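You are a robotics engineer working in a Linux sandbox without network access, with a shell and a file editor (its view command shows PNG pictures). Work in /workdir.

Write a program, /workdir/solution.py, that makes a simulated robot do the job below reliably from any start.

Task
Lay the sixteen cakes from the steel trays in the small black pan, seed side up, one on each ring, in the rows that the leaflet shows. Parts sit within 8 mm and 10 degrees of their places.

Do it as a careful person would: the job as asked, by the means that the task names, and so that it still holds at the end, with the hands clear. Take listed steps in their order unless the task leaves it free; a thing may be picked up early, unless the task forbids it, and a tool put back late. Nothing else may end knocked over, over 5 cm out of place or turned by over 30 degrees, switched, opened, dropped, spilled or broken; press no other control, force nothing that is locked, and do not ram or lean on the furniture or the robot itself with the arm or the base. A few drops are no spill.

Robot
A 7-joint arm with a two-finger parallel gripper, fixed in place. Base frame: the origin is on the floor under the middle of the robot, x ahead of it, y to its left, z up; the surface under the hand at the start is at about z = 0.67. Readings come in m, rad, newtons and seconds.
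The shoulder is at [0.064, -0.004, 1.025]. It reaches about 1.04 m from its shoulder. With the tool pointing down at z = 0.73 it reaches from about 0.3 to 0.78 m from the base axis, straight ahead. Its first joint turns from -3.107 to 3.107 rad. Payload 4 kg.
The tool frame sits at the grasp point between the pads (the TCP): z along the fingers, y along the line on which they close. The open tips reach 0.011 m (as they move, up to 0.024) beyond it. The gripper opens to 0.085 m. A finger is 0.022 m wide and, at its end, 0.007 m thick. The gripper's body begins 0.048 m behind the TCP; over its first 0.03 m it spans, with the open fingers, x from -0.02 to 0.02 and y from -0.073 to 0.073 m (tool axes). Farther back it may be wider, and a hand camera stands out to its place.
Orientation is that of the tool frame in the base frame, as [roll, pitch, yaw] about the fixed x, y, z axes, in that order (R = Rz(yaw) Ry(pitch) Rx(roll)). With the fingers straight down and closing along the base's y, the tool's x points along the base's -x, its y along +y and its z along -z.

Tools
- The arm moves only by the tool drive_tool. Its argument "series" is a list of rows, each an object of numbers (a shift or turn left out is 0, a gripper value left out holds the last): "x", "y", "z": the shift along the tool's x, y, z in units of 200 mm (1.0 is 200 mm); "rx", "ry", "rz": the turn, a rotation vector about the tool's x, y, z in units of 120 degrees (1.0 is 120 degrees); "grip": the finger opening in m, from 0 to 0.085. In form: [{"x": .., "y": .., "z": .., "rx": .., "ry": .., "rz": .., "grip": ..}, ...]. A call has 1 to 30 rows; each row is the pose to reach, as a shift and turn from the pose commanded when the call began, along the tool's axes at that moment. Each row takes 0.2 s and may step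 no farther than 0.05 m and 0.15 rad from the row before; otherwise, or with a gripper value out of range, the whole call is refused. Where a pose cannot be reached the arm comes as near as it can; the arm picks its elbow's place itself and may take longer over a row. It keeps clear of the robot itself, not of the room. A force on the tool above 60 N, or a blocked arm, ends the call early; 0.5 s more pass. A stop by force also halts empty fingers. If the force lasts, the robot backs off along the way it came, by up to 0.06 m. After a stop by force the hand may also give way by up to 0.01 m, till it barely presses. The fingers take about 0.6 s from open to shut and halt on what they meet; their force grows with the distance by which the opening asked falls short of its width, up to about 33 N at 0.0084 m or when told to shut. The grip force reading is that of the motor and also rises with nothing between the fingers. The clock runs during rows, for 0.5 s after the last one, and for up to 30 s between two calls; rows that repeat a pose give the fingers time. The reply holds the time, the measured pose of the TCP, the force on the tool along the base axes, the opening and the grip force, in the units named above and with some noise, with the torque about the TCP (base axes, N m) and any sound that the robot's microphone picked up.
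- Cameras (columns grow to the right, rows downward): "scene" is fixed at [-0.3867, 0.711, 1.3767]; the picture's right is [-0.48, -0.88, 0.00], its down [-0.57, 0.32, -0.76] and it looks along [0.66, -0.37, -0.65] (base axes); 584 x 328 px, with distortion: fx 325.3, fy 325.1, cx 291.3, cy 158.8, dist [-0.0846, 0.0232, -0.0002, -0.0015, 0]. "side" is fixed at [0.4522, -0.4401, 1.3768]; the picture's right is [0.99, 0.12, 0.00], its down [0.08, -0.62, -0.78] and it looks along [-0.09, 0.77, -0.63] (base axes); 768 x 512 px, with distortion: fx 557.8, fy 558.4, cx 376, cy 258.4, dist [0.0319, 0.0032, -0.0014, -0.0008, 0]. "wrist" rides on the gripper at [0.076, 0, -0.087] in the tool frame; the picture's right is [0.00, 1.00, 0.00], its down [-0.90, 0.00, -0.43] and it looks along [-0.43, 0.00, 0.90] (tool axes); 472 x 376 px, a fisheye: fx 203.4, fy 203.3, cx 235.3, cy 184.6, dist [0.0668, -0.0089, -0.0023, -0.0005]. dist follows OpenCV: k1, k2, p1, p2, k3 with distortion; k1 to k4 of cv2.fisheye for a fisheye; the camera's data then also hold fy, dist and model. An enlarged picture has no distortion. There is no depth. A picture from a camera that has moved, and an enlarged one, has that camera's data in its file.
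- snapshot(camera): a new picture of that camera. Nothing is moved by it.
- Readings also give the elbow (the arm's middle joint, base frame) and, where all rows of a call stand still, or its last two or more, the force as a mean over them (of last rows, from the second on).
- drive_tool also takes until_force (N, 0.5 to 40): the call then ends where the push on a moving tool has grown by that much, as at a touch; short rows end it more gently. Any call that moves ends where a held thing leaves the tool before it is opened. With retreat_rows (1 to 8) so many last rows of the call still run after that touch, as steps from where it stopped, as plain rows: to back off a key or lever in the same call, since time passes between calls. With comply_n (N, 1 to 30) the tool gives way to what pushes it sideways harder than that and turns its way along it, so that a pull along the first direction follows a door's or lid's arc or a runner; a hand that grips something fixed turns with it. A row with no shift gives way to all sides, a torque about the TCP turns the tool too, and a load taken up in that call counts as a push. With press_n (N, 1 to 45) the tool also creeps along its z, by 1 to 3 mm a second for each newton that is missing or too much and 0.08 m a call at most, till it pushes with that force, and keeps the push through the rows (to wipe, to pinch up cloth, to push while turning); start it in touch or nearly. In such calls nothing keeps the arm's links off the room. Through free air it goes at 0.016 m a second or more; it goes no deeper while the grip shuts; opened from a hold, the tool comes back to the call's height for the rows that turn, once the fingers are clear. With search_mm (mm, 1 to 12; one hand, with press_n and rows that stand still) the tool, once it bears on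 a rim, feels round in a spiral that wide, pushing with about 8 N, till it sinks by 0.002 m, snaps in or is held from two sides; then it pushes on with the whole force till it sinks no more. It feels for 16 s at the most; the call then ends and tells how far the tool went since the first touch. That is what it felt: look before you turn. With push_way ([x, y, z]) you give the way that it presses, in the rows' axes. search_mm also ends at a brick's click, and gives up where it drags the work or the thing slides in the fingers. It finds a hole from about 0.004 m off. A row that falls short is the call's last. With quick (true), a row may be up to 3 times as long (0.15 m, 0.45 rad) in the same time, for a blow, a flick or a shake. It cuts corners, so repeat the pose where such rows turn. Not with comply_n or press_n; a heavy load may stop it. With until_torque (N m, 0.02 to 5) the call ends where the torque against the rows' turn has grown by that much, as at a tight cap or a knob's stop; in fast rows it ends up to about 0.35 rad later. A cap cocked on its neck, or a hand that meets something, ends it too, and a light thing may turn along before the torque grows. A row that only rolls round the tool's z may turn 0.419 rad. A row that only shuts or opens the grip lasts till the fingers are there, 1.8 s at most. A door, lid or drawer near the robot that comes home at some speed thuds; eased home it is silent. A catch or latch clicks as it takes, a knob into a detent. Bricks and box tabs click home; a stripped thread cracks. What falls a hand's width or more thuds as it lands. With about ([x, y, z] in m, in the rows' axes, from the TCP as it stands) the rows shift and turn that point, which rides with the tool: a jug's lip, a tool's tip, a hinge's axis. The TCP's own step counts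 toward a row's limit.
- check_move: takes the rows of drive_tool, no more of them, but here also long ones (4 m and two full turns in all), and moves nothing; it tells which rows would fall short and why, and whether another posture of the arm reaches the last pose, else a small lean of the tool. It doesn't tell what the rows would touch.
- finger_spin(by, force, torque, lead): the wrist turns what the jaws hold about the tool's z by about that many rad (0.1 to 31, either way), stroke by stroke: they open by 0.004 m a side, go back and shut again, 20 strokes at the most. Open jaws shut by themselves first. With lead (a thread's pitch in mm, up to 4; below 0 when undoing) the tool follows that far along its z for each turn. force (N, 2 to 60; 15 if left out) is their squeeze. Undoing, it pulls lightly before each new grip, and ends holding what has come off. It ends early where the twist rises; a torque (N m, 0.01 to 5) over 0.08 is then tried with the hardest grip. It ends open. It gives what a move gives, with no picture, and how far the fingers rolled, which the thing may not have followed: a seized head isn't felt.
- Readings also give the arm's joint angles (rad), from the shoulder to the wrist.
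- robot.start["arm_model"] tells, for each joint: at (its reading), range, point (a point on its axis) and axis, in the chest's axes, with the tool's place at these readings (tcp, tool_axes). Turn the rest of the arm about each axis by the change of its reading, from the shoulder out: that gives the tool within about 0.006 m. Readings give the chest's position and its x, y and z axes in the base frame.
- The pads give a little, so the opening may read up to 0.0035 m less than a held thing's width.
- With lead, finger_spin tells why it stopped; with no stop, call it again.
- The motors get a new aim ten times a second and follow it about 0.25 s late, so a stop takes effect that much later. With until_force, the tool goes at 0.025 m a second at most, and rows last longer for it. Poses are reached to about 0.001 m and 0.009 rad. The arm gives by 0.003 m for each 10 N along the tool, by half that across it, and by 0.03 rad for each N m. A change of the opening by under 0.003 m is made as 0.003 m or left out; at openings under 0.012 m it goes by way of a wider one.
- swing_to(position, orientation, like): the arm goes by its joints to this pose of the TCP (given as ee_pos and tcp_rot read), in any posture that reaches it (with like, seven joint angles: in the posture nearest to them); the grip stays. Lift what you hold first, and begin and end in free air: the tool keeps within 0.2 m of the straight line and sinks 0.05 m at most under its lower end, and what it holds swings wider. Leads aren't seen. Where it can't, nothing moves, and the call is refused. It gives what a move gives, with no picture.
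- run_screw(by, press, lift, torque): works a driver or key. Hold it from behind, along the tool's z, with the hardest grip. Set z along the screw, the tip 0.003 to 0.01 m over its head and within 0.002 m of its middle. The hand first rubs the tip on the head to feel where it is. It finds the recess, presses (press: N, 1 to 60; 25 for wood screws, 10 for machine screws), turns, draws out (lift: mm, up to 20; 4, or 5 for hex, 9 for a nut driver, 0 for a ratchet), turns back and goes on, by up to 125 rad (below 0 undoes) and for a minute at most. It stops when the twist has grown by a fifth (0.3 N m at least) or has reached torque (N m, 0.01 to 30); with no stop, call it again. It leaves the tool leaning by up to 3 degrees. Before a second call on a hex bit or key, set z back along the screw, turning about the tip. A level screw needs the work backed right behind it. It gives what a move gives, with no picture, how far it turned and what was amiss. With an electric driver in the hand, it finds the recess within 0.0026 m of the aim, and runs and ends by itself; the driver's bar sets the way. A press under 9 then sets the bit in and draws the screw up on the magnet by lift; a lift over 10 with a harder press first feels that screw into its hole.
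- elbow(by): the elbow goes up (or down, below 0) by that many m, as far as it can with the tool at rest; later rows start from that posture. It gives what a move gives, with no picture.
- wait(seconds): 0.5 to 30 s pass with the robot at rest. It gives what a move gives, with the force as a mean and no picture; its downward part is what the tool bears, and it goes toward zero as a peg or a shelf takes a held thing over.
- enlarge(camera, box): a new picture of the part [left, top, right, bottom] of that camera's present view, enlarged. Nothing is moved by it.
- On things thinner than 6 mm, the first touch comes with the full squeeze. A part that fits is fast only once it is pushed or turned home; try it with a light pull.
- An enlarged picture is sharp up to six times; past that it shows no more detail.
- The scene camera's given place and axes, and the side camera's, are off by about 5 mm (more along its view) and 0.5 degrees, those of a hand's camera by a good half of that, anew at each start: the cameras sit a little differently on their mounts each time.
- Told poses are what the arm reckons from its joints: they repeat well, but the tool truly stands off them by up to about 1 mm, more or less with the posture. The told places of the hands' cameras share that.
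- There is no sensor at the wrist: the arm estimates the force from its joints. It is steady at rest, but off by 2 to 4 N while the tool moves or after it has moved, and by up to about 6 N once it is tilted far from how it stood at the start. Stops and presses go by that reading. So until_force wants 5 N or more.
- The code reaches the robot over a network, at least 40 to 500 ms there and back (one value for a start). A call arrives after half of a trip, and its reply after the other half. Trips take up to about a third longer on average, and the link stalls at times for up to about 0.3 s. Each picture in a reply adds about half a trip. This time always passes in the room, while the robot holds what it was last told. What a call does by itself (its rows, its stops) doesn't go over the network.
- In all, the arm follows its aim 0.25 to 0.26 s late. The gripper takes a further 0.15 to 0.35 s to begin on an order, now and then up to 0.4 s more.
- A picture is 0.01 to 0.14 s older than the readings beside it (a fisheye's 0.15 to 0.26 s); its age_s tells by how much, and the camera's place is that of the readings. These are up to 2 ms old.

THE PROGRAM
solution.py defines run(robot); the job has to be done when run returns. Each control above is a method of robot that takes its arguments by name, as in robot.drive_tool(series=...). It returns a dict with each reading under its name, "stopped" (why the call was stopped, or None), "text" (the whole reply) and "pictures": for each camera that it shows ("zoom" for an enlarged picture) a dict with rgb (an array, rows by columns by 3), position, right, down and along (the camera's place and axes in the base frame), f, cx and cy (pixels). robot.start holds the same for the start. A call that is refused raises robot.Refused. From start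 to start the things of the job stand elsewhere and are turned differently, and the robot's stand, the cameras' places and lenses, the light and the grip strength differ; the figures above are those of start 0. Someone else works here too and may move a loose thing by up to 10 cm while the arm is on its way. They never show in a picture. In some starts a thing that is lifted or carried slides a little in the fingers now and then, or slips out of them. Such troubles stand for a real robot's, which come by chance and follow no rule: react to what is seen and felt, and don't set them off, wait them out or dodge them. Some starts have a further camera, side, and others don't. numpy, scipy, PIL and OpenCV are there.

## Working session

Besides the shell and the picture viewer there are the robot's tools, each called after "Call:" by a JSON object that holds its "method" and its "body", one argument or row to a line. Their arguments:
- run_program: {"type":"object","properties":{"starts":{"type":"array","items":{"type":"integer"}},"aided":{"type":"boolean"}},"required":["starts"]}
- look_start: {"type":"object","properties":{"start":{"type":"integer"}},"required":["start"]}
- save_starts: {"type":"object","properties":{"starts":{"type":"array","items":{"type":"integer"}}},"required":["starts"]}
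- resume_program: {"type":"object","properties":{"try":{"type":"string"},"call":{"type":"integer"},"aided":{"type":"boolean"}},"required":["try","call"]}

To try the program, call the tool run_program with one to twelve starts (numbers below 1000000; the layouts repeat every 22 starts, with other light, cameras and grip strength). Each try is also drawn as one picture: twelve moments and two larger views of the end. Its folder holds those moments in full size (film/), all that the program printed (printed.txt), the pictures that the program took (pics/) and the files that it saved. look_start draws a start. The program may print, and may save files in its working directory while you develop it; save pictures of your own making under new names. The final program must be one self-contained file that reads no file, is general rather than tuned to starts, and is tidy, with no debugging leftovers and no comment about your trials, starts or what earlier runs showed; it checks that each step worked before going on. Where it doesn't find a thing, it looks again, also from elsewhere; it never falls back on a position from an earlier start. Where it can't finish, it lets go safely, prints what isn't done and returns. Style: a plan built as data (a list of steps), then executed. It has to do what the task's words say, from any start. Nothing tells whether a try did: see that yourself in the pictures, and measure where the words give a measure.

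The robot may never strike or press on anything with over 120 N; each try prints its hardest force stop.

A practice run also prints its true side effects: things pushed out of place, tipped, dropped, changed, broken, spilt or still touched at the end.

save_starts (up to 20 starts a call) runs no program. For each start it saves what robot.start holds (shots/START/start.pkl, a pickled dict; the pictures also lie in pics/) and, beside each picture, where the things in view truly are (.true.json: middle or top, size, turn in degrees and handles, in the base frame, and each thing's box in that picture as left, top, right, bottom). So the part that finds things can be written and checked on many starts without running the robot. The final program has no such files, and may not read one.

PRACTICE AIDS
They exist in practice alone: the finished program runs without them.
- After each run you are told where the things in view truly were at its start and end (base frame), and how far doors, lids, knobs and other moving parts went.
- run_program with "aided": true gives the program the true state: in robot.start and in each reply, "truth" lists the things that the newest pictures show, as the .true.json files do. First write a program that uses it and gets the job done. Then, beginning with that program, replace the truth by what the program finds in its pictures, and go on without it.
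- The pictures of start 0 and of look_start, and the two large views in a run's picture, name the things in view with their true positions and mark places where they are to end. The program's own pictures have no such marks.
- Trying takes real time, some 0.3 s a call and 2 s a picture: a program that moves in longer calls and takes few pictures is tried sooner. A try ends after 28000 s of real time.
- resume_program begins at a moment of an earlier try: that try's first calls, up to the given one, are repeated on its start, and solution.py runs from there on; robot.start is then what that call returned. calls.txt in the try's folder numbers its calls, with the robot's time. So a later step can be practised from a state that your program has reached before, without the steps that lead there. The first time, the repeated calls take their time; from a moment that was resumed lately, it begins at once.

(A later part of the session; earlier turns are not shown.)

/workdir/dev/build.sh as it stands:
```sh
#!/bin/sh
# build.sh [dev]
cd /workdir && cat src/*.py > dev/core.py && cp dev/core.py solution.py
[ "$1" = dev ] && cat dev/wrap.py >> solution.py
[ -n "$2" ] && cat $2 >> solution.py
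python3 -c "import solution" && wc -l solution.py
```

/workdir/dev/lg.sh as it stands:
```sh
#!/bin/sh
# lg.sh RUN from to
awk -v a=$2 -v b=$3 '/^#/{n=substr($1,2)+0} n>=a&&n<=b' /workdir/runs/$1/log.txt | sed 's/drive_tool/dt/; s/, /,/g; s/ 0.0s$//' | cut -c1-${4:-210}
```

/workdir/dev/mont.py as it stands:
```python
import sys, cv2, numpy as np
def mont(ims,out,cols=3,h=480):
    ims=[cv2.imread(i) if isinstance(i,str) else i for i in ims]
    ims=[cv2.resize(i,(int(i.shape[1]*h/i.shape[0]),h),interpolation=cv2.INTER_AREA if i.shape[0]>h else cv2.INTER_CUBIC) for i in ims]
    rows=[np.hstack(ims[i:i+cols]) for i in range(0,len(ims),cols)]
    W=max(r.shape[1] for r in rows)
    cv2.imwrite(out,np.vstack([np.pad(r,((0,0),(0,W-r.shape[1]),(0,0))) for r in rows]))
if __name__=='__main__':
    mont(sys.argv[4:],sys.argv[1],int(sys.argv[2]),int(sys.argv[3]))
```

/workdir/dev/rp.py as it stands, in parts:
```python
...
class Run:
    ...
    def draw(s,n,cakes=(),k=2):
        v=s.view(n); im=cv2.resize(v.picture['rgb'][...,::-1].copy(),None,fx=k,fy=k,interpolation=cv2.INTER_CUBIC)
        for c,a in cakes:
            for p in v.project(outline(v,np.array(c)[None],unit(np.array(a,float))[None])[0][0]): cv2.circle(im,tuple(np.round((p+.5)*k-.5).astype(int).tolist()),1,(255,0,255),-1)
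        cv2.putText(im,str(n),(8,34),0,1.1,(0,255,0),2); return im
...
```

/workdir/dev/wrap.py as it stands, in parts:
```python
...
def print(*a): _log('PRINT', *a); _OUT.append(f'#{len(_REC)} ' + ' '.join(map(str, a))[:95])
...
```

Call:
{"method": "run_program", "body": {
  "starts": [111,112,113,114,115,116,117,118,119,120,121]
}}

```text
start 111: the program ran to its end; ended at 896 s after 482 calls; force stops 0; side effects: none; picture: runs/023_start111/film.png
truly, at the start (base frame, m): red stamped cake middle [0.234, 0.483, 0.683], turned -3.0 degrees; red stamped cake middle [0.65, 0.051, 0.683], turned -170.0 degrees; red stamped cake middle [0.805, 0.058, 0.683], turned -91.0 degrees; red stamped cake middle [0.287, 0.632, 0.683], turned -14.0 degrees; black sesame cake middle [0.709, 0.085, 0.683], turned 145.0 degrees; black sesame cake middle [0.184, 0.439, 0.683], turned -39.0 degrees; black sesame cake middle [0.863, 0.092, 0.683], turned -148.0 degrees; black sesame cake middle [0.235, 0.587, 0.683], turned 152.0 degrees; golden sesame cake middle [0.133, 0.498, 0.683], turned -139.0 degrees; golden sesame cake middle [0.75, 0.022, 0.683], turned -158.0 degrees; golden sesame cake middle [0.336, 0.574, 0.683], turned 8.0 degrees; golden sesame cake middle [0.823, 0.158, 0.683], turned 0.0 degrees; golden sesame cake middle [0.69, -0.016, 0.683], turned -62.0 degrees; golden sesame cake middle [0.184, 0.544, 0.683], turned 93.0 degrees; golden sesame cake middle [0.766, 0.122, 0.683], turned -157.0 degrees; golden sesame cake middle [0.287, 0.53, 0.683], turned 40.0 degrees
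truly, at the end (base frame, m): red stamped cake middle [0.49, 0.379, 0.683], turned -4.0 degrees; red stamped cake middle [0.549, 0.319, 0.683], turned -98.0 degrees; red stamped cake middle [0.608, 0.26, 0.683], turned -40.0 degrees; red stamped cake middle [0.43, 0.438, 0.683], turned -26.0 degrees; black sesame cake middle [0.502, 0.273, 0.683], turned -176.0 degrees; black sesame cake middle [0.442, 0.331, 0.683], turned 79.0 degrees; black sesame cake middle [0.561, 0.214, 0.683], turned 114.0 degrees; black sesame cake middle [0.384, 0.392, 0.683], turned 135.0 degrees; golden sesame cake middle [0.289, 0.298, 0.683], turned -169.0 degrees; golden sesame cake middle [0.515, 0.167, 0.683], turned -64.0 degrees; golden sesame cake middle [0.349, 0.239, 0.683], turned -134.0 degrees; golden sesame cake middle [0.468, 0.12, 0.683], turned -36.0 degrees; golden sesame cake middle [0.41, 0.179, 0.683], turned -43.0 degrees; golden sesame cake middle [0.337, 0.344, 0.683], turned 59.0 degrees; golden sesame cake middle [0.455, 0.225, 0.683], turned -17.0 degrees; golden sesame cake middle [0.396, 0.285, 0.683], turned 11.0 degrees
#296 stand_on_edge failed: a cake isn't seen where it should be
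#479 Done: all sixteen cakes lie on their rings, seed side up. | calls 482 cpu 44

start 112: the program ran to its end; ended at 880 s after 454 calls; force stops 0; side effects: none; picture: runs/023_start112/film.png
truly, at the start (base frame, m): red stamped cake middle [0.198, 0.584, 0.683], turned 1.0 degrees; red stamped cake middle [0.588, 0.096, 0.683], turned -150.0 degrees; red stamped cake middle [0.731, 0.156, 0.683], turned -70.0 degrees; red stamped cake middle [0.24, 0.738, 0.683], turned -10.0 degrees; black sesame cake middle [0.632, 0.149, 0.683], turned 165.0 degrees; black sesame cake middle [0.151, 0.538, 0.683], turned -35.0 degrees; black sesame cake middle [0.773, 0.209, 0.683], turned -127.0 degrees; black sesame cake middle [0.191, 0.689, 0.683], turned 156.0 degrees; golden sesame cake middle [0.095, 0.593, 0.683], turned -135.0 degrees; golden sesame cake middle [0.692, 0.104, 0.683], turned -138.0 degrees; golden sesame cake middle [0.293, 0.683, 0.683], turned 12.0 degrees; golden sesame cake middle [0.713, 0.257, 0.683], turned 20.0 degrees; golden sesame cake middle [0.649, 0.047, 0.683], turned -42.0 degrees; golden sesame cake middle [0.143, 0.642, 0.683], turned 97.0 degrees; golden sesame cake middle [0.672, 0.203, 0.683], turned -137.0 degrees; golden sesame cake middle [0.247, 0.636, 0.683], turned 44.0 degrees
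truly, at the end (base frame, m): red stamped cake middle [0.453, 0.486, 0.683], turned 1.0 degrees; red stamped cake middle [0.513, 0.426, 0.683], turned -93.0 degrees; red stamped cake middle [0.573, 0.366, 0.683], turned -10.0 degrees; red stamped cake middle [0.394, 0.544, 0.683], turned -25.0 degrees; black sesame cake middle [0.466, 0.379, 0.683], turned -166.0 degrees; black sesame cake middle [0.347, 0.498, 0.683], turned 9.0 degrees; black sesame cake middle [0.526, 0.32, 0.683], turned -59.0 degrees; black sesame cake middle [0.407, 0.439, 0.683], turned -25.0 degrees; golden sesame cake middle [0.254, 0.405, 0.683], turned -146.0 degrees; golden sesame cake middle [0.477, 0.273, 0.683], turned -179.0 degrees; golden sesame cake middle [0.313, 0.345, 0.683], turned -116.0 degrees; golden sesame cake middle [0.434, 0.228, 0.683], turned 114.0 degrees; golden sesame cake middle [0.372, 0.286, 0.683], turned -11.0 degrees; golden sesame cake middle [0.301, 0.451, 0.683], turned 76.0 degrees; golden sesame cake middle [0.419, 0.332, 0.683], turned -101.0 degrees; golden sesame cake middle [0.361, 0.393, 0.683], turned 15.0 degrees
#176 lay_on_ring failed: there is no cake between the fingers
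#451 Done: all sixteen cakes lie on their rings, seed side up. | calls 454 cpu 43

start 113: the program ran to its end; ended at 1005 s after 509 calls; force stops 0; side effects: none; picture: runs/023_start113/film.png
truly, at the start (base frame, m): red stamped cake middle [0.118, 0.641, 0.683], turned 1.0 degrees; red stamped cake middle [0.543, 0.163, 0.683], turned -144.0 degrees; red stamped cake middle [0.68, 0.238, 0.683], turned -65.0 degrees; red stamped cake middle [0.159, 0.795, 0.683], turned -10.0 degrees; black sesame cake middle [0.581, 0.22, 0.683], turned 171.0 degrees; black sesame cake middle [0.071, 0.594, 0.683], turned -35.0 degrees; black sesame cake middle [0.717, 0.294, 0.683], turned -122.0 degrees; black sesame cake middle [0.111, 0.746, 0.683], turned 156.0 degrees; golden sesame cake middle [0.015, 0.649, 0.683], turned -135.0 degrees; golden sesame cake middle [0.646, 0.181, 0.683], turned -132.0 degrees; golden sesame cake middle [0.213, 0.74, 0.683], turned 13.0 degrees; golden sesame cake middle [0.652, 0.336, 0.683], turned 26.0 degrees; golden sesame cake middle [0.608, 0.121, 0.683], turned -36.0 degrees; golden sesame cake middle [0.063, 0.699, 0.683], turned 98.0 degrees; golden sesame cake middle [0.616, 0.278, 0.683], turned -132.0 degrees; golden sesame cake middle [0.166, 0.693, 0.683], turned 45.0 degrees
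truly, at the end (base frame, m): red stamped cake middle [0.383, 0.555, 0.683], turned -8.0 degrees; red stamped cake middle [0.444, 0.497, 0.683], turned -85.0 degrees; red stamped cake middle [0.502, 0.437, 0.683], turned -14.0 degrees; red stamped cake middle [0.324, 0.615, 0.683], turned -71.0 degrees; black sesame cake middle [0.396, 0.449, 0.683], turned -158.0 degrees; black sesame cake middle [0.336, 0.509, 0.683], turned -171.0 degrees; black sesame cake middle [0.455, 0.391, 0.683], turned -61.0 degrees; black sesame cake middle [0.277, 0.568, 0.683], turned 52.0 degrees; golden sesame cake middle [0.184, 0.475, 0.683], turned -143.0 degrees; golden sesame cake middle [0.409, 0.344, 0.683], turned 170.0 degrees; golden sesame cake middle [0.242, 0.416, 0.683], turned 133.0 degrees; golden sesame cake middle [0.362, 0.297, 0.683], turned -66.0 degrees; golden sesame cake middle [0.303, 0.356, 0.683], turned -5.0 degrees; golden sesame cake middle [0.23, 0.521, 0.683], turned 87.0 degrees; golden sesame cake middle [0.35, 0.404, 0.683], turned -102.0 degrees; golden sesame cake middle [0.29, 0.463, 0.683], turned 25.0 degrees
#243 stand_on_edge failed: a cake isn't seen where it should be
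#506 Done: all sixteen cakes lie on their rings, seed side up. | calls 509 cpu 41

start 114: the program ran to its end; ended at 782 s after 426 calls; force stops 0; side effects: none; picture: runs/023_start114/film.png
truly, at the start (base frame, m): red stamped cake middle [0.147, 0.468, 0.683], turned -2.0 degrees; red stamped cake middle [0.553, -0.005, 0.683], turned -167.0 degrees; red stamped cake middle [0.707, 0.01, 0.683], turned -88.0 degrees; red stamped cake middle [0.196, 0.619, 0.683], turned -13.0 degrees; black sesame cake middle [0.61, 0.032, 0.683], turned 148.0 degrees; black sesame cake middle [0.098, 0.423, 0.683], turned -38.0 degrees; black sesame cake middle [0.764, 0.047, 0.683], turned -145.0 degrees; black sesame cake middle [0.146, 0.573, 0.683], turned 153.0 degrees; golden sesame cake middle [0.045, 0.481, 0.683], turned -138.0 degrees; golden sesame cake middle [0.654, -0.029, 0.683], turned -155.0 degrees; golden sesame cake middle [0.247, 0.562, 0.683], turned 10.0 degrees; golden sesame cake middle [0.72, 0.111, 0.683], turned 3.0 degrees; golden sesame cake middle [0.596, -0.07, 0.683], turned -59.0 degrees; golden sesame cake middle [0.096, 0.528, 0.683], turned 95.0 degrees; golden sesame cake middle [0.665, 0.072, 0.683], turned -154.0 degrees; golden sesame cake middle [0.198, 0.517, 0.683], turned 42.0 degrees
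truly, at the end (base frame, m): red stamped cake middle [0.42, 0.379, 0.683], turned -11.0 degrees; red stamped cake middle [0.479, 0.319, 0.683], turned -90.0 degrees; red stamped cake middle [0.538, 0.26, 0.683], turned -18.0 degrees; red stamped cake middle [0.359, 0.439, 0.683], turned -23.0 degrees; black sesame cake middle [0.433, 0.272, 0.683], turned -172.0 degrees; black sesame cake middle [0.372, 0.332, 0.683], turned -92.0 degrees; black sesame cake middle [0.491, 0.213, 0.683], turned -103.0 degrees; black sesame cake middle [0.313, 0.391, 0.683], turned 165.0 degrees; golden sesame cake middle [0.22, 0.298, 0.683], turned -168.0 degrees; golden sesame cake middle [0.398, 0.12, 0.683], turned -23.0 degrees; golden sesame cake middle [0.279, 0.24, 0.683], turned -130.0 degrees; golden sesame cake middle [0.443, 0.165, 0.683], turned -175.0 degrees; golden sesame cake middle [0.337, 0.177, 0.683], turned -28.0 degrees; golden sesame cake middle [0.266, 0.345, 0.683], turned 65.0 degrees; golden sesame cake middle [0.386, 0.226, 0.683], turned -114.0 degrees; golden sesame cake middle [0.326, 0.285, 0.683], turned 11.0 degrees
#49 lay_on_ring failed: a cake isn't seen where it should be
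#423 Done: all sixteen cakes lie on their rings, seed side up. | calls 426 cpu 45

start 115: the program ran to its end; ended at 936 s after 437 calls; force stops 0; side effects: none; picture: runs/023_start115/film.png
truly, at the start (base frame, m): red stamped cake middle [0.227, 0.475, 0.683], turned -3.0 degrees; red stamped cake middle [0.675, 0.037, 0.683], turned -149.0 degrees; red stamped cake middle [0.817, 0.099, 0.683], turned -70.0 degrees; red stamped cake middle [0.279, 0.625, 0.683], turned -14.0 degrees; black sesame cake middle [0.718, 0.09, 0.683], turned 166.0 degrees; black sesame cake middle [0.177, 0.432, 0.683], turned -39.0 degrees; black sesame cake middle [0.859, 0.152, 0.683], turned -127.0 degrees; black sesame cake middle [0.228, 0.58, 0.683], turned 152.0 degrees; golden sesame cake middle [0.126, 0.49, 0.683], turned -139.0 degrees; golden sesame cake middle [0.779, 0.046, 0.683], turned -137.0 degrees; golden sesame cake middle [0.329, 0.567, 0.683], turned 9.0 degrees; golden sesame cake middle [0.798, 0.2, 0.683], turned 21.0 degrees; golden sesame cake middle [0.737, -0.011, 0.683], turned -41.0 degrees; golden sesame cake middle [0.177, 0.537, 0.683], turned 94.0 degrees; golden sesame cake middle [0.758, 0.145, 0.683], turned -136.0 degrees; golden sesame cake middle [0.279, 0.523, 0.683], turned 40.0 degrees
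truly, at the end (base frame, m): red stamped cake middle [0.488, 0.379, 0.683], turned -3.0 degrees; red stamped cake middle [0.549, 0.32, 0.683], turned -79.0 degrees; red stamped cake middle [0.608, 0.261, 0.683], turned -27.0 degrees; red stamped cake middle [0.429, 0.438, 0.683], turned -24.0 degrees; black sesame cake middle [0.502, 0.273, 0.683], turned -174.0 degrees; black sesame cake middle [0.442, 0.332, 0.683], turned -79.0 degrees; black sesame cake middle [0.561, 0.214, 0.683], turned 119.0 degrees; black sesame cake middle [0.383, 0.392, 0.683], turned 166.0 degrees; golden sesame cake middle [0.29, 0.298, 0.683], turned -169.0 degrees; golden sesame cake middle [0.513, 0.166, 0.683], turned -35.0 degrees; golden sesame cake middle [0.348, 0.238, 0.683], turned -132.0 degrees; golden sesame cake middle [0.467, 0.12, 0.683], turned -64.0 degrees; golden sesame cake middle [0.408, 0.18, 0.683], turned -100.0 degrees; golden sesame cake middle [0.336, 0.345, 0.683], turned 63.0 degrees; golden sesame cake middle [0.456, 0.226, 0.683], turned -15.0 degrees; golden sesame cake middle [0.396, 0.286, 0.683], turned 12.0 degrees
#434 Done: all sixteen cakes lie on their rings, seed side up. | calls 437 cpu 35

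start 116: the program ran to its end; ended at 834 s after 463 calls; force stops 0; side effects: none; picture: runs/023_start116/film.png
truly, at the start (base frame, m): red stamped cake middle [0.102, 0.632, 0.683], turned 4.0 degrees; red stamped cake middle [0.511, 0.179, 0.683], turned -170.0 degrees; red stamped cake middle [0.666, 0.187, 0.683], turned -90.0 degrees; red stamped cake middle [0.136, 0.787, 0.683], turned -7.0 degrees; black sesame cake middle [0.57, 0.214, 0.683], turned 145.0 degrees; black sesame cake middle [0.058, 0.583, 0.683], turned -32.0 degrees; black sesame cake middle [0.724, 0.222, 0.683], turned -147.0 degrees; black sesame cake middle [0.091, 0.736, 0.683], turned 159.0 degrees; golden sesame cake middle [0.0, 0.635, 0.683], turned -132.0 degrees; golden sesame cake middle [0.611, 0.151, 0.683], turned -158.0 degrees; golden sesame cake middle [0.193, 0.735, 0.683], turned 15.0 degrees; golden sesame cake middle [0.683, 0.288, 0.683], turned 1.0 degrees; golden sesame cake middle [0.552, 0.112, 0.683], turned -62.0 degrees; golden sesame cake middle [0.045, 0.687, 0.683], turned 100.0 degrees; golden sesame cake middle [0.626, 0.251, 0.683], turned -157.0 degrees; golden sesame cake middle [0.148, 0.686, 0.683], turned 47.0 degrees
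truly, at the end (base frame, m): red stamped cake middle [0.383, 0.557, 0.683], turned -4.0 degrees; red stamped cake middle [0.444, 0.497, 0.683], turned -100.0 degrees; red stamped cake middle [0.502, 0.437, 0.683], turned -30.0 degrees; red stamped cake middle [0.324, 0.615, 0.683], turned -67.0 degrees; black sesame cake middle [0.396, 0.449, 0.683], turned -156.0 degrees; black sesame cake middle [0.336, 0.509, 0.683], turned 1.0 degrees; black sesame cake middle [0.456, 0.391, 0.683], turned -87.0 degrees; black sesame cake middle [0.277, 0.568, 0.683], turned 31.0 degrees; golden sesame cake middle [0.184, 0.475, 0.683], turned -141.0 degrees; golden sesame cake middle [0.362, 0.297, 0.683], turned -38.0 degrees; golden sesame cake middle [0.244, 0.416, 0.683], turned 125.0 degrees; golden sesame cake middle [0.407, 0.343, 0.683], turned -172.0 degrees; golden sesame cake middle [0.303, 0.356, 0.683], turned -24.0 degrees; golden sesame cake middle [0.23, 0.522, 0.683], turned 89.0 degrees; golden sesame cake middle [0.349, 0.403, 0.683], turned -96.0 degrees; golden sesame cake middle [0.289, 0.461, 0.683], turned 31.0 degrees
#366 lay_on_ring failed: a cake isn't seen where it should be
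#460 Done: all sixteen cakes lie on their rings, seed side up. | calls 463 cpu 42

start 117: the program ran to its end; ended at 1126 s after 619 calls; force stops 0; side effects: none; picture: runs/023_start117/film.png
truly, at the start (base frame, m): red stamped cake middle [0.09, 0.613, 0.683], turned 4.0 degrees; red stamped cake middle [0.498, 0.158, 0.683], turned -153.0 degrees; red stamped cake middle [0.645, 0.21, 0.683], turned -74.0 degrees; red stamped cake middle [0.125, 0.768, 0.683], turned -8.0 degrees; black sesame cake middle [0.545, 0.208, 0.683], turned 161.0 degrees; black sesame cake middle [0.045, 0.564, 0.683], turned -33.0 degrees; black sesame cake middle [0.691, 0.259, 0.683], turned -131.0 degrees; black sesame cake middle [0.079, 0.717, 0.683], turned 159.0 degrees; golden sesame cake middle [-0.013, 0.616, 0.683], turned -133.0 degrees; golden sesame cake middle [0.603, 0.16, 0.683], turned -141.0 degrees; golden sesame cake middle [0.181, 0.716, 0.683], turned 15.0 degrees; golden sesame cake middle [0.634, 0.311, 0.683], turned 17.0 degrees; golden sesame cake middle [0.556, 0.106, 0.683], turned -46.0 degrees; golden sesame cake middle [0.033, 0.668, 0.683], turned 100.0 degrees; golden sesame cake middle [0.589, 0.26, 0.683], turned -141.0 degrees; golden sesame cake middle [0.136, 0.666, 0.683], turned 47.0 degrees
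truly, at the end (base frame, m): red stamped cake middle [0.348, 0.52, 0.683], turned -3.0 degrees; red stamped cake middle [0.408, 0.461, 0.683], turned -94.0 degrees; red stamped cake middle [0.467, 0.401, 0.683], turned -13.0 degrees; red stamped cake middle [0.288, 0.579, 0.683], turned -78.0 degrees; black sesame cake middle [0.362, 0.414, 0.683], turned -159.0 degrees; black sesame cake middle [0.301, 0.473, 0.683], turned -148.0 degrees; black sesame cake middle [0.42, 0.355, 0.683], turned -91.0 degrees; black sesame cake middle [0.242, 0.533, 0.683], turned 162.0 degrees; golden sesame cake middle [0.148, 0.439, 0.683], turned -142.0 degrees; golden sesame cake middle [0.327, 0.263, 0.683], turned -22.0 degrees; golden sesame cake middle [0.21, 0.38, 0.683], turned -115.0 degrees; golden sesame cake middle [0.373, 0.308, 0.683], turned 45.0 degrees; golden sesame cake middle [0.267, 0.321, 0.683], turned -4.0 degrees; golden sesame cake middle [0.195, 0.486, 0.683], turned 89.0 degrees; golden sesame cake middle [0.313, 0.366, 0.683], turned -91.0 degrees; golden sesame cake middle [0.254, 0.426, 0.683], turned 29.0 degrees
#272 stand_on_edge failed: the fingers don't come to rest on the cake
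#509 lay_on_ring failed: the fingers don't come to rest on the cake
#616 Done: all sixteen cakes lie on their rings, seed side up. | calls 619 cpu 51

start 118: the program ran to its end; ended at 731 s after 398 calls; force stops 0; side effects: none; picture: runs/023_start118/film.png
truly, at the start (base frame, m): red stamped cake middle [0.235, 0.486, 0.683], turned 0.0 degrees; red stamped cake middle [0.661, 0.022, 0.683], turned -152.0 degrees; red stamped cake middle [0.807, 0.076, 0.683], turned -73.0 degrees; red stamped cake middle [0.281, 0.638, 0.683], turned -11.0 degrees; black sesame cake middle [0.707, 0.073, 0.683], turned 163.0 degrees; black sesame cake middle [0.187, 0.44, 0.683], turned -36.0 degrees; black sesame cake middle [0.852, 0.126, 0.683], turned -130.0 degrees; black sesame cake middle [0.231, 0.591, 0.683], turned 155.0 degrees; golden sesame cake middle [0.133, 0.496, 0.683], turned -137.0 degrees; golden sesame cake middle [0.765, 0.025, 0.683], turned -140.0 degrees; golden sesame cake middle [0.333, 0.582, 0.683], turned 11.0 degrees; golden sesame cake middle [0.794, 0.177, 0.683], turned 18.0 degrees; golden sesame cake middle [0.72, -0.03, 0.683], turned -44.0 degrees; golden sesame cake middle [0.182, 0.545, 0.683], turned 96.0 degrees; golden sesame cake middle [0.75, 0.125, 0.683], turned -140.0 degrees; golden sesame cake middle [0.285, 0.536, 0.683], turned 43.0 degrees
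truly, at the end (base frame, m): red stamped cake middle [0.524, 0.415, 0.683], turned -1.0 degrees; red stamped cake middle [0.583, 0.355, 0.683], turned -82.0 degrees; red stamped cake middle [0.644, 0.297, 0.683], turned -60.0 degrees; red stamped cake middle [0.465, 0.474, 0.683], turned -22.0 degrees; black sesame cake middle [0.538, 0.309, 0.683], turned -168.0 degrees; black sesame cake middle [0.417, 0.425, 0.683], turned 66.0 degrees; black sesame cake middle [0.596, 0.25, 0.683], turned -50.0 degrees; black sesame cake middle [0.477, 0.368, 0.683], turned 146.0 degrees; golden sesame cake middle [0.323, 0.333, 0.683], turned -168.0 degrees; golden sesame cake middle [0.55, 0.203, 0.683], turned -157.0 degrees; golden sesame cake middle [0.385, 0.275, 0.683], turned -120.0 degrees; golden sesame cake middle [0.503, 0.156, 0.683], turned -87.0 degrees; golden sesame cake middle [0.444, 0.216, 0.683], turned -84.0 degrees; golden sesame cake middle [0.372, 0.381, 0.683], turned 76.0 degrees; golden sesame cake middle [0.491, 0.263, 0.683], turned -119.0 degrees; golden sesame cake middle [0.432, 0.322, 0.683], turned 13.0 degrees
#395 Done: all sixteen cakes lie on their rings, seed side up. | calls 398 cpu 34

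start 119: the program ran to its end; ended at 854 s after 380 calls; force stops 0; side effects: none; picture: runs/023_start119/film.png
truly, at the start (base frame, m): red stamped cake middle [0.212, 0.456, 0.683], turned 0.0 degrees; red stamped cake middle [0.568, -0.063, 0.683], turned -153.0 degrees; red stamped cake middle [0.715, -0.012, 0.683], turned -74.0 degrees; red stamped cake middle [0.258, 0.608, 0.683], turned -12.0 degrees; black sesame cake middle [0.615, -0.013, 0.683], turned 161.0 degrees; black sesame cake middle [0.165, 0.41, 0.683], turned -37.0 degrees; black sesame cake middle [0.761, 0.037, 0.683], turned -131.0 degrees; black sesame cake middle [0.209, 0.561, 0.683], turned 154.0 degrees; golden sesame cake middle [0.11, 0.467, 0.683], turned -137.0 degrees; golden sesame cake middle [0.672, -0.062, 0.683], turned -142.0 degrees; golden sesame cake middle [0.31, 0.552, 0.683], turned 11.0 degrees; golden sesame cake middle [0.704, 0.09, 0.683], turned 17.0 degrees; golden sesame cake middle [0.626, -0.116, 0.683], turned -46.0 degrees; golden sesame cake middle [0.16, 0.515, 0.683], turned 96.0 degrees; golden sesame cake middle [0.659, 0.039, 0.683], turned -141.0 degrees; golden sesame cake middle [0.263, 0.506, 0.683], turned 43.0 degrees
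truly, at the end (base frame, m): red stamped cake middle [0.453, 0.344, 0.683], turned -1.0 degrees; red stamped cake middle [0.512, 0.284, 0.683], turned -83.0 degrees; red stamped cake middle [0.572, 0.225, 0.683], turned -14.0 degrees; red stamped cake middle [0.395, 0.403, 0.683], turned -22.0 degrees; black sesame cake middle [0.467, 0.237, 0.683], turned -169.0 degrees; black sesame cake middle [0.408, 0.297, 0.683], turned 75.0 degrees; black sesame cake middle [0.526, 0.178, 0.683], turned -111.0 degrees; black sesame cake middle [0.347, 0.356, 0.683], turned 127.0 degrees; golden sesame cake middle [0.255, 0.263, 0.683], turned -167.0 degrees; golden sesame cake middle [0.433, 0.084, 0.683], turned -71.0 degrees; golden sesame cake middle [0.313, 0.203, 0.683], turned -138.0 degrees; golden sesame cake middle [0.48, 0.131, 0.683], turned 161.0 degrees; golden sesame cake middle [0.374, 0.144, 0.683], turned -34.0 degrees; golden sesame cake middle [0.301, 0.31, 0.683], turned 66.0 degrees; golden sesame cake middle [0.42, 0.19, 0.683], turned -121.0 degrees; golden sesame cake middle [0.361, 0.25, 0.683], turned -7.0 degrees
#377 Done: all sixteen cakes lie on their rings, seed side up. | calls 380 cpu 37

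start 120: the program ran to its end; ended at 787 s after 438 calls; force stops 0; side effects: none; picture: runs/023_start120/film.png
truly, at the start (base frame, m): red stamped cake middle [0.147, 0.527, 0.683], turned 3.0 degrees; red stamped cake middle [0.626, 0.122, 0.683], turned -150.0 degrees; red stamped cake middle [0.769, 0.181, 0.683], turned -71.0 degrees; red stamped cake middle [0.184, 0.681, 0.683], turned -8.0 degrees; black sesame cake middle [0.67, 0.174, 0.683], turned 165.0 degrees; black sesame cake middle [0.101, 0.479, 0.683], turned -33.0 degrees; black sesame cake middle [0.812, 0.233, 0.683], turned -128.0 degrees; black sesame cake middle [0.137, 0.631, 0.683], turned 158.0 degrees; golden sesame cake middle [0.044, 0.532, 0.683], turned -134.0 degrees; golden sesame cake middle [0.73, 0.129, 0.683], turned -138.0 degrees; golden sesame cake middle [0.239, 0.628, 0.683], turned 14.0 degrees; golden sesame cake middle [0.752, 0.282, 0.683], turned 20.0 degrees; golden sesame cake middle [0.686, 0.073, 0.683], turned -42.0 degrees; golden sesame cake middle [0.091, 0.583, 0.683], turned 99.0 degrees; golden sesame cake middle [0.711, 0.228, 0.683], turned -138.0 degrees; golden sesame cake middle [0.194, 0.58, 0.683], turned 46.0 degrees
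truly, at the end (base frame, m): red stamped cake middle [0.418, 0.451, 0.683], turned -6.0 degrees; red stamped cake middle [0.477, 0.39, 0.683], turned -90.0 degrees; red stamped cake middle [0.538, 0.331, 0.683], turned -11.0 degrees; red stamped cake middle [0.359, 0.51, 0.683], turned -18.0 degrees; black sesame cake middle [0.432, 0.343, 0.683], turned -167.0 degrees; black sesame cake middle [0.372, 0.403, 0.683], turned -92.0 degrees; black sesame cake middle [0.49, 0.284, 0.683], turned 121.0 degrees; black sesame cake middle [0.312, 0.464, 0.683], turned -146.0 degrees; golden sesame cake middle [0.219, 0.37, 0.683], turned -152.0 degrees; golden sesame cake middle [0.397, 0.191, 0.683], turned -35.0 degrees; golden sesame cake middle [0.279, 0.31, 0.683], turned -107.0 degrees; golden sesame cake middle [0.445, 0.238, 0.683], turned -143.0 degrees; golden sesame cake middle [0.338, 0.25, 0.683], turned -12.0 degrees; golden sesame cake middle [0.266, 0.416, 0.683], turned 79.0 degrees; golden sesame cake middle [0.385, 0.297, 0.683], turned -108.0 degrees; golden sesame cake middle [0.325, 0.356, 0.683], turned 17.0 degrees
#435 Done: all sixteen cakes lie on their rings, seed side up. | calls 438 cpu 35

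start 121: the program ran to its end; ended at 899 s after 401 calls; force stops 0; side effects: none; picture: runs/023_start121/film.png
truly, at the start (base frame, m): red stamped cake middle [0.212, 0.451, 0.683], turned 3.0 degrees; red stamped cake middle [0.657, 0.048, 0.683], turned -165.0 degrees; red stamped cake middle [0.811, 0.067, 0.683], turned -86.0 degrees; red stamped cake middle [0.25, 0.605, 0.683], turned -9.0 degrees; black sesame cake middle [0.713, 0.087, 0.683], turned 149.0 degrees; black sesame cake middle [0.167, 0.403, 0.683], turned -34.0 degrees; black sesame cake middle [0.866, 0.106, 0.683], turned -143.0 degrees; black sesame cake middle [0.203, 0.555, 0.683], turned 158.0 degrees; golden sesame cake middle [0.109, 0.456, 0.683], turned -134.0 degrees; golden sesame cake middle [0.759, 0.027, 0.683], turned -154.0 degrees; golden sesame cake middle [0.305, 0.552, 0.683], turned 14.0 degrees; golden sesame cake middle [0.821, 0.169, 0.683], turned 5.0 degrees; golden sesame cake middle [0.702, -0.016, 0.683], turned -58.0 degrees; golden sesame cake middle [0.156, 0.507, 0.683], turned 99.0 degrees; golden sesame cake middle [0.767, 0.128, 0.683], turned -153.0 degrees; golden sesame cake middle [0.259, 0.503, 0.683], turned 46.0 degrees
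truly, at the end (base frame, m): red stamped cake middle [0.49, 0.378, 0.683], turned 3.0 degrees; red stamped cake middle [0.55, 0.319, 0.683], turned -95.0 degrees; red stamped cake middle [0.608, 0.26, 0.683], turned -36.0 degrees; red stamped cake middle [0.431, 0.438, 0.683], turned -19.0 degrees; black sesame cake middle [0.502, 0.273, 0.683], turned 180.0 degrees; black sesame cake middle [0.442, 0.33, 0.683], turned 65.0 degrees; black sesame cake middle [0.562, 0.212, 0.683], turned 77.0 degrees; black sesame cake middle [0.384, 0.392, 0.683], turned 165.0 degrees; golden sesame cake middle [0.29, 0.298, 0.683], turned -172.0 degrees; golden sesame cake middle [0.469, 0.119, 0.683], turned -50.0 degrees; golden sesame cake middle [0.349, 0.238, 0.683], turned 49.0 degrees; golden sesame cake middle [0.516, 0.166, 0.683], turned -43.0 degrees; golden sesame cake middle [0.41, 0.179, 0.683], turned -77.0 degrees; golden sesame cake middle [0.337, 0.345, 0.683], turned 69.0 degrees; golden sesame cake middle [0.456, 0.226, 0.683], turned -24.0 degrees; golden sesame cake middle [0.396, 0.286, 0.683], turned 6.0 degrees
#269 set_down_flat failed: there is no cake between the fingers
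#398 Done: all sixteen cakes lie on their rings, seed side up. | calls 401 cpu 42
```

```bash
cd /workdir/dev && ./build.sh && python3 endv.py '023*'
```

```text
1576 solution.py
023_start111 F 5 gf 20.0 grips 51 surveys 4 exams 0 elbow z 0.96 left 20 []
023_start112 F 6 gf 22.0 grips 41 surveys 4 exams 0 elbow z 0.93 left 23 []
023_start113 F 4 gf 3.5 grips 65 surveys 4 exams 0 elbow z 0.96 left 16 []
023_start114 F 5 gf 17.9 grips 34 surveys 4 exams 0 elbow z 0.96 left 16 []
023_start115 F 4 gf 17.3 grips 46 surveys 3 exams 0 elbow z 0.95 left 23 []
023_start116 F 6 gf 20.1 grips 47 surveys 4 exams 0 elbow z 0.97 left 27 []
023_start117 F 4 gf 7.0 grips 94 surveys 5 exams 0 elbow z 0.94 left 29 []
023_start118 F 4 gf 15.7 grips 34 surveys 3 exams 0 elbow z 0.96 left 8 []
023_start119 F 4 gf 3.0 grips 28 surveys 3 exams 0 elbow z 0.97 left 6 []
023_start120 F 4 gf 28.3 grips 46 surveys 3 exams 0 elbow z 0.97 left 22 []
023_start121 F 5 gf 13.6 grips 28 surveys 4 exams 0 elbow z 0.95 left 9 []
```

View /workdir/v/a.png

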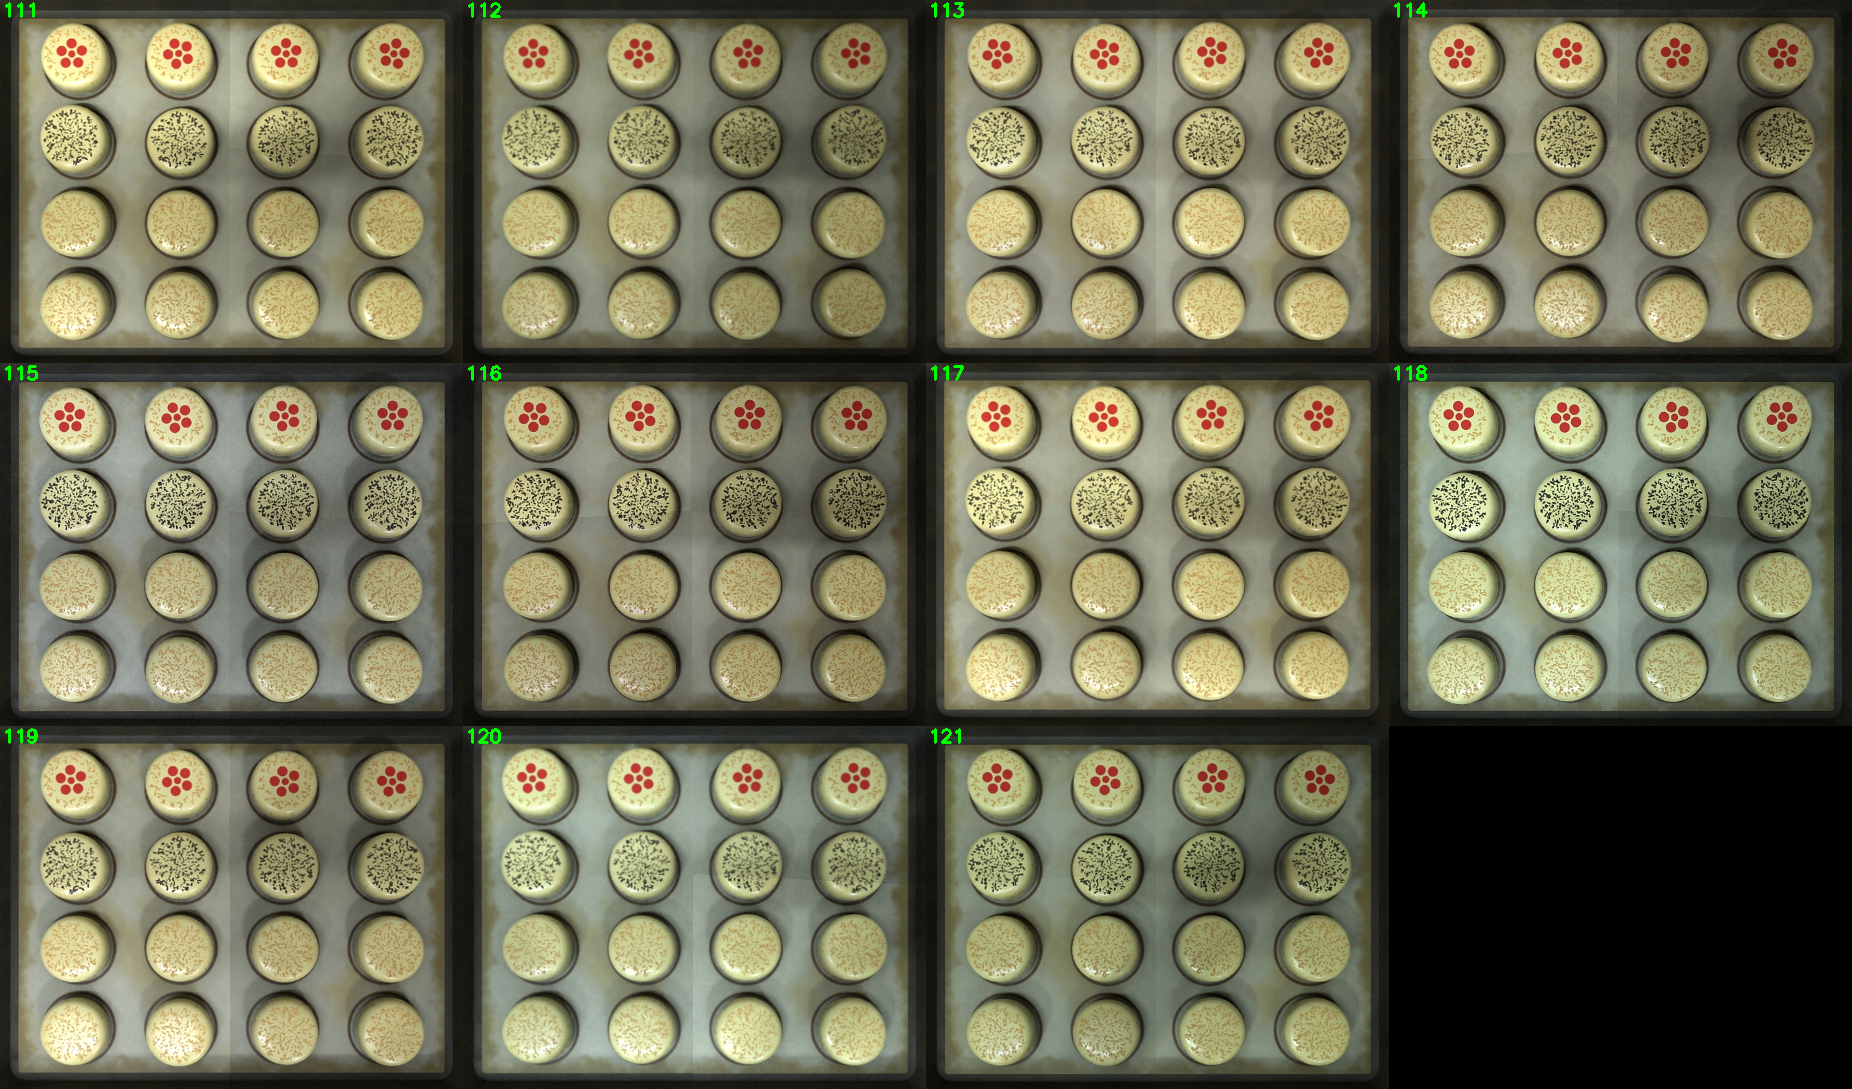

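```bash
cd /workdir/dev && mkdir -p src_023 && cp ../src/*.py src_023/; cat > t18.py <<'E'
from rp import *
import os
D={}
for d in sorted(glob.glob('/workdir/runs/02[03]*')+glob.glob('/workdir/runs/01[789]*')):
    C=pickle.load(open(d+'/rec.pkl','rb'))['calls']; L=D[os.path.basename(d)]=[]
    g=lambda c:c['args']['series'][-1].get('grip') if c['name']=='drive_tool' else None
    for n,c in enumerate(C[:-3]):
        if g(c) and .049<g(c)<.0525:
            seq=[c]
            for e in C[n+1:]:
                if g(e): break
                if 'opening' in e.get('reply',{}): seq.append(e)
            L.append((n+1,g(c)*1e3,[(e['reply']['opening']*1e3,e['reply']['grasp_force'],bool(e['reply']['stopped'])) for e in seq]))
pickle.dump(D,open('grips.pkl','wb'))
E
python3 t18.py; python3 - <<'E'
import pickle
D=pickle.load(open('/workdir/dev/grips.pkl','rb'))
for k,a,b in (('023_start117',36,66),('023_start113',0,22)):
    print(k,' '.join('%.1f:'%g+'>'.join('%+.1f/%.1f%s'%(o-g,f,'!'*s) for o,f,s in q[:3]) for n,g,q in D[k][a:b]))
E
./lg.sh 023_start112 170 176 125;./lg.sh 023_start121 263 269 125
```

```text
023_start117 49.7:+0.7/6.3>+1.5/2.3! 49.5:-0.3/5.7>+10.1/0.0! 49.1:+1.7/1.2>+1.3/0.9! 49.9:+1.3/1.4>+8.9/2.0! 49.3:+0.7/7.0>+1.1/1.2 49.7:+1.5/2.3>+1.9/3.0! 49.5:+4.1/2.3! 49.1:+1.3/1.4>+1.3/1.3 49.9:+0.9/2.0>+0.9/1.1 49.3:+1.1/1.8>+1.1/1.5 49.7:-0.1/5.0>+0.7/0.9>+0.7/1.0 49.7:+0.7/2.2>+0.7/2.0>+0.7/1.4 49.7:+0.7/1.6>+0.3/0.3>+0.3/0.7 49.7:+1.1/1.7>+0.7/1.1>+0.7/1.1 49.7:+0.7/1.5! 49.5:+0.9/1.3>+0.9/1.4 49.1:+0.9/1.7>+0.9/1.9 49.9:+0.5/1.8>+0.5/1.5>+0.5/1.5 49.9:+0.9/1.5! 49.3:+1.1/1.3>+1.1/0.8 49.7:+0.7/0.9! 49.5:+0.5/1.5>+0.5/0.7>+0.5/1.2 49.5:+1.3/0.8>+9.7/0.0! 49.1:+0.9/2.0>+0.5/2.0>+0.5/1.2 49.1:+0.9/1.3>+0.9/1.4 49.9:+0.9/1.1>+0.5/1.0>+0.5/0.8 49.9:+0.9/2.1! 49.3:+1.1/1.9>+1.1/0.8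 49.7:+1.1/1.2>+9.9/0.1! 49.5:+0.9/2.2>+0.5/0.6>+0.5/1.2
023_start113 49.5:+1.0/2.1>+0.7/0.6>+0.7/1.4 49.5:+1.4/2.0>+1.0/0.5 49.1:+1.1/1.6>+1.1/1.3 49.9:+0.6/1.2>+0.6/1.2>+0.6/0.3 49.9:+1.4/1.3>+2.2/3.0! 49.3:+0.9/1.7>+0.9/0.8 49.7:+0.8/1.5>+0.8/1.3>+0.8/0.3 49.7:+1.6/1.5>+0.8/1.3>+0.8/1.4 49.7:+0.8/1.7! 49.5:+0.7/1.3>+0.7/0.8>+0.7/0.9 49.5:+1.4/1.6>+1.0/0.8 49.1:+1.1/1.9>+1.1/1.6 49.9:+0.6/1.3>+0.6/0.9>+0.6/0.6 49.9:+0.6/1.0>+0.6/0.9>+0.6/0.9 49.9:+1.0/1.6>+1.0/0.6 49.3:+1.2/1.9>+1.2/1.3 49.7:+1.2/1.3>+8.8/2.1! 49.5:+1.0/1.7>+0.7/1.4>+0.7/1.2 49.5:+1.4/0.9>+9.8/0.0! 49.1:+1.1/1.4>+0.7/0.6>+0.7/1.2 49.1:+1.4/0.7! 49.9:+1.0/1.2>+1.0/0.8
#170 dt 12 t 315.3 [0.2396,0.7359,0.6996] F [-2.2,-0.8,1.7] o 0.05 gf 1.0 q [1.29,1.36,-0.15,0.58,0.17,1.03,-0.08]  
#171 dt 6 t 317.3 [0.2396,0.7356,0.7467] F [-1.8,-0.5,0.1] o 0.05 gf 0.5 q [1.29,1.29,-0.15,0.58,0.16,1.1,-0.08]  
#172 dt 10 t 320.0 [0.3925,0.5432,0.7461] F [-2.2,1.0,0.8] o 0.05 gf 1.7 q [0.98,0.98,-0.08,1.32,0.14,0.67,-0.16]  
#173 snapshot
    fit_held ([0.1,-0.0,0.2],'0.2 deg','0.64')
    fit_pan ([413.5,386.5],'moved',[-0.4,-0.1],'44.98')
    fit_resting ([387.8,569.7,683.0],'moved',[1.4,-3.9,0.0],[0.0,0.0,1.0],'match 0.32')
    fit_resting ([434.6,523.4,683.0],'moved',[0.2,-2.2,0.0],[0.0,0.0,1.0],'match 0.27')
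    fit_resting ([441.7,572.8,683.0],'moved',[3.2,-0.8,0.0],[0.0,0.0,1.0],'match 0.16')
#174 dt 7 t 323.4 [0.3926,0.5433,0.6993] F [-0.2,-1.6,1.3] o 0.05 gf 1.1 q [0.99,1.06,-0.07,1.32,0.14,0.59,-0.17] stopped in 
#175 dt 12 t 324.9 [0.384,0.5552,0.7438] F [-1.9,0.3,0.3] o 0.0491 gf 0.1 q [1.01,1.0,-0.09,1.29,0.14,0.69,-0.17] stopped in 
#176 snapshot
    fit_held ([0.1,-0.0,0.0],'0.1 deg','0.11') 0.1s
PRINT lay_on_ring failed: there is no cake between the fingers
#263 snapshot
    fit_resting ([684.6,67.1,700.0],'moved',[0.0,1.8,0.0],[0.1,-0.99,0.0],'match 0.74')
    fit_resting ([683.4,32.4,683.0],'moved',[-1.2,-2.6,0.0],[0.0,0.0,1.0],'match 0.20')
#264 dt 8 t 603.1 [0.686,0.0528,0.7092] F [2.6,0.3,0.8] o 0.066 gf 0.1 q [-0.23,1.3,-0.05,0.9,-0.62,1.24,-0.96]  
#265 dt 1 t 604.6 [0.6859,0.0528,0.7091] F [2.6,0.1,0.6] o 0.0504 gf 1.3 q [-0.23,1.3,-0.05,0.9,-0.62,1.24,-0.96]  
#266 dt 12 t 608.0 [0.6857,0.0527,0.7112] F [3.3,1.2,-0.3] o 0.05 gf 1.0 q [-0.23,1.3,-0.05,0.9,-0.62,1.25,-0.96]  
#267 dt 6 t 610.1 [0.6868,0.0531,0.7568] F [2.1,0.9,0.0] o 0.05 gf 0.6 q [-0.22,1.23,-0.04,0.91,-0.61,1.3,-1.0]  
#268 dt 30 t 612.8 [0.6978,0.0619,0.7609] F [1.9,-1.6,0.3] o 0.05 gf 0.0 q [0.0,1.28,0.07,0.59,-0.29,1.51,-0.74] stopped in r
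#269 snapshot
    fit_held ([1.1,-0.0,0.6],'5.4 deg','0.15') 0.1s
PRINT set_down_flat failed: there is no cake between the fingers
```

```bash
cd /workdir/dev && cmp core.py ../solution.py && python3 - <<'E'
from rp import *
ims=[]
for s,ns,ps in ((112,(174,175),(173,176)),(121,(268,),(263,269))):
    r=Run(f'023_start{s}')
    for n in ns: print(s,n,r.calls[n]['reply']['stopped'])
    ims+=[r.draw(n) for n in ps]
mont(ims,'/workdir/v/a.png',4,330)
E
cat ../runs/02[03]*/log.txt | grep -o "stopped in.*" | sed 's/[0-9.]\+/N/g' | cut -c1-150 | sort | uniq -c; grep -h make_plan ../runs/023_start112/log.txt ../runs/023_start121/log.txt | cut -c1-170
```

```text
112 174 stopped in row 7: the force on the tool changed by as much as was asked; the commanded pose now lies on the row's line, as far along as the tool got
112 175 stopped in row 3: the held thing left the tool; the commanded pose is now the measured one
121 268 stopped in row 9: the held thing left the tool; the commanded pose is now the measured one
      1 stopped in row N: the force on the tool changed by as much as was asked; the commanded pose now lies on the row's line, as far along as the tool got 
    338 stopped in row N: the held thing left the tool; the commanded pose is now the measured one 
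    make_plan (16, [('lay_on_ring', 'red', 1), ('lay_on_ring', 'golden', 9), ('lay_on_ring', 'golden', 10), ('lay_on_ring', 'golden', 13), ('lay_on_ring', 'black', 6), ('
    make_plan (16, [('lay_on_ring', 'black', 7), ('lay_on_ring', 'golden', 14), ('stand_on_edge', 'plain', None), ('set_down_flat', 'plain', None), ('stand_on_edge', 'pla
    make_plan (16, [('lay_on_ring', 'black', 5), ('lay_on_ring', 'golden', 11), ('lay_on_ring', 'black', 4), ('lay_on_ring', 'golden', 15)]) 0.1s
    make_plan (16, []) 0.0s
    make_plan (16, [('lay_on_ring', 'red', 1), ('lay_on_ring', 'golden', 9), ('lay_on_ring', 'golden', 13), ('lay_on_ring', 'red', 2), ('lay_on_ring', 'black', 6), ('lay_
    make_plan (16, [('lay_on_ring', 'golden', 11), ('lay_on_ring', 'black', 5), ('lay_on_ring', 'black', 4), ('stand_on_edge', 'plain', None), ('set_down_flat', 'plain', 
    make_plan (16, [('lay_on_ring', 'golden', 15)]) 0.0s
    make_plan (16, []) 0.0s
```

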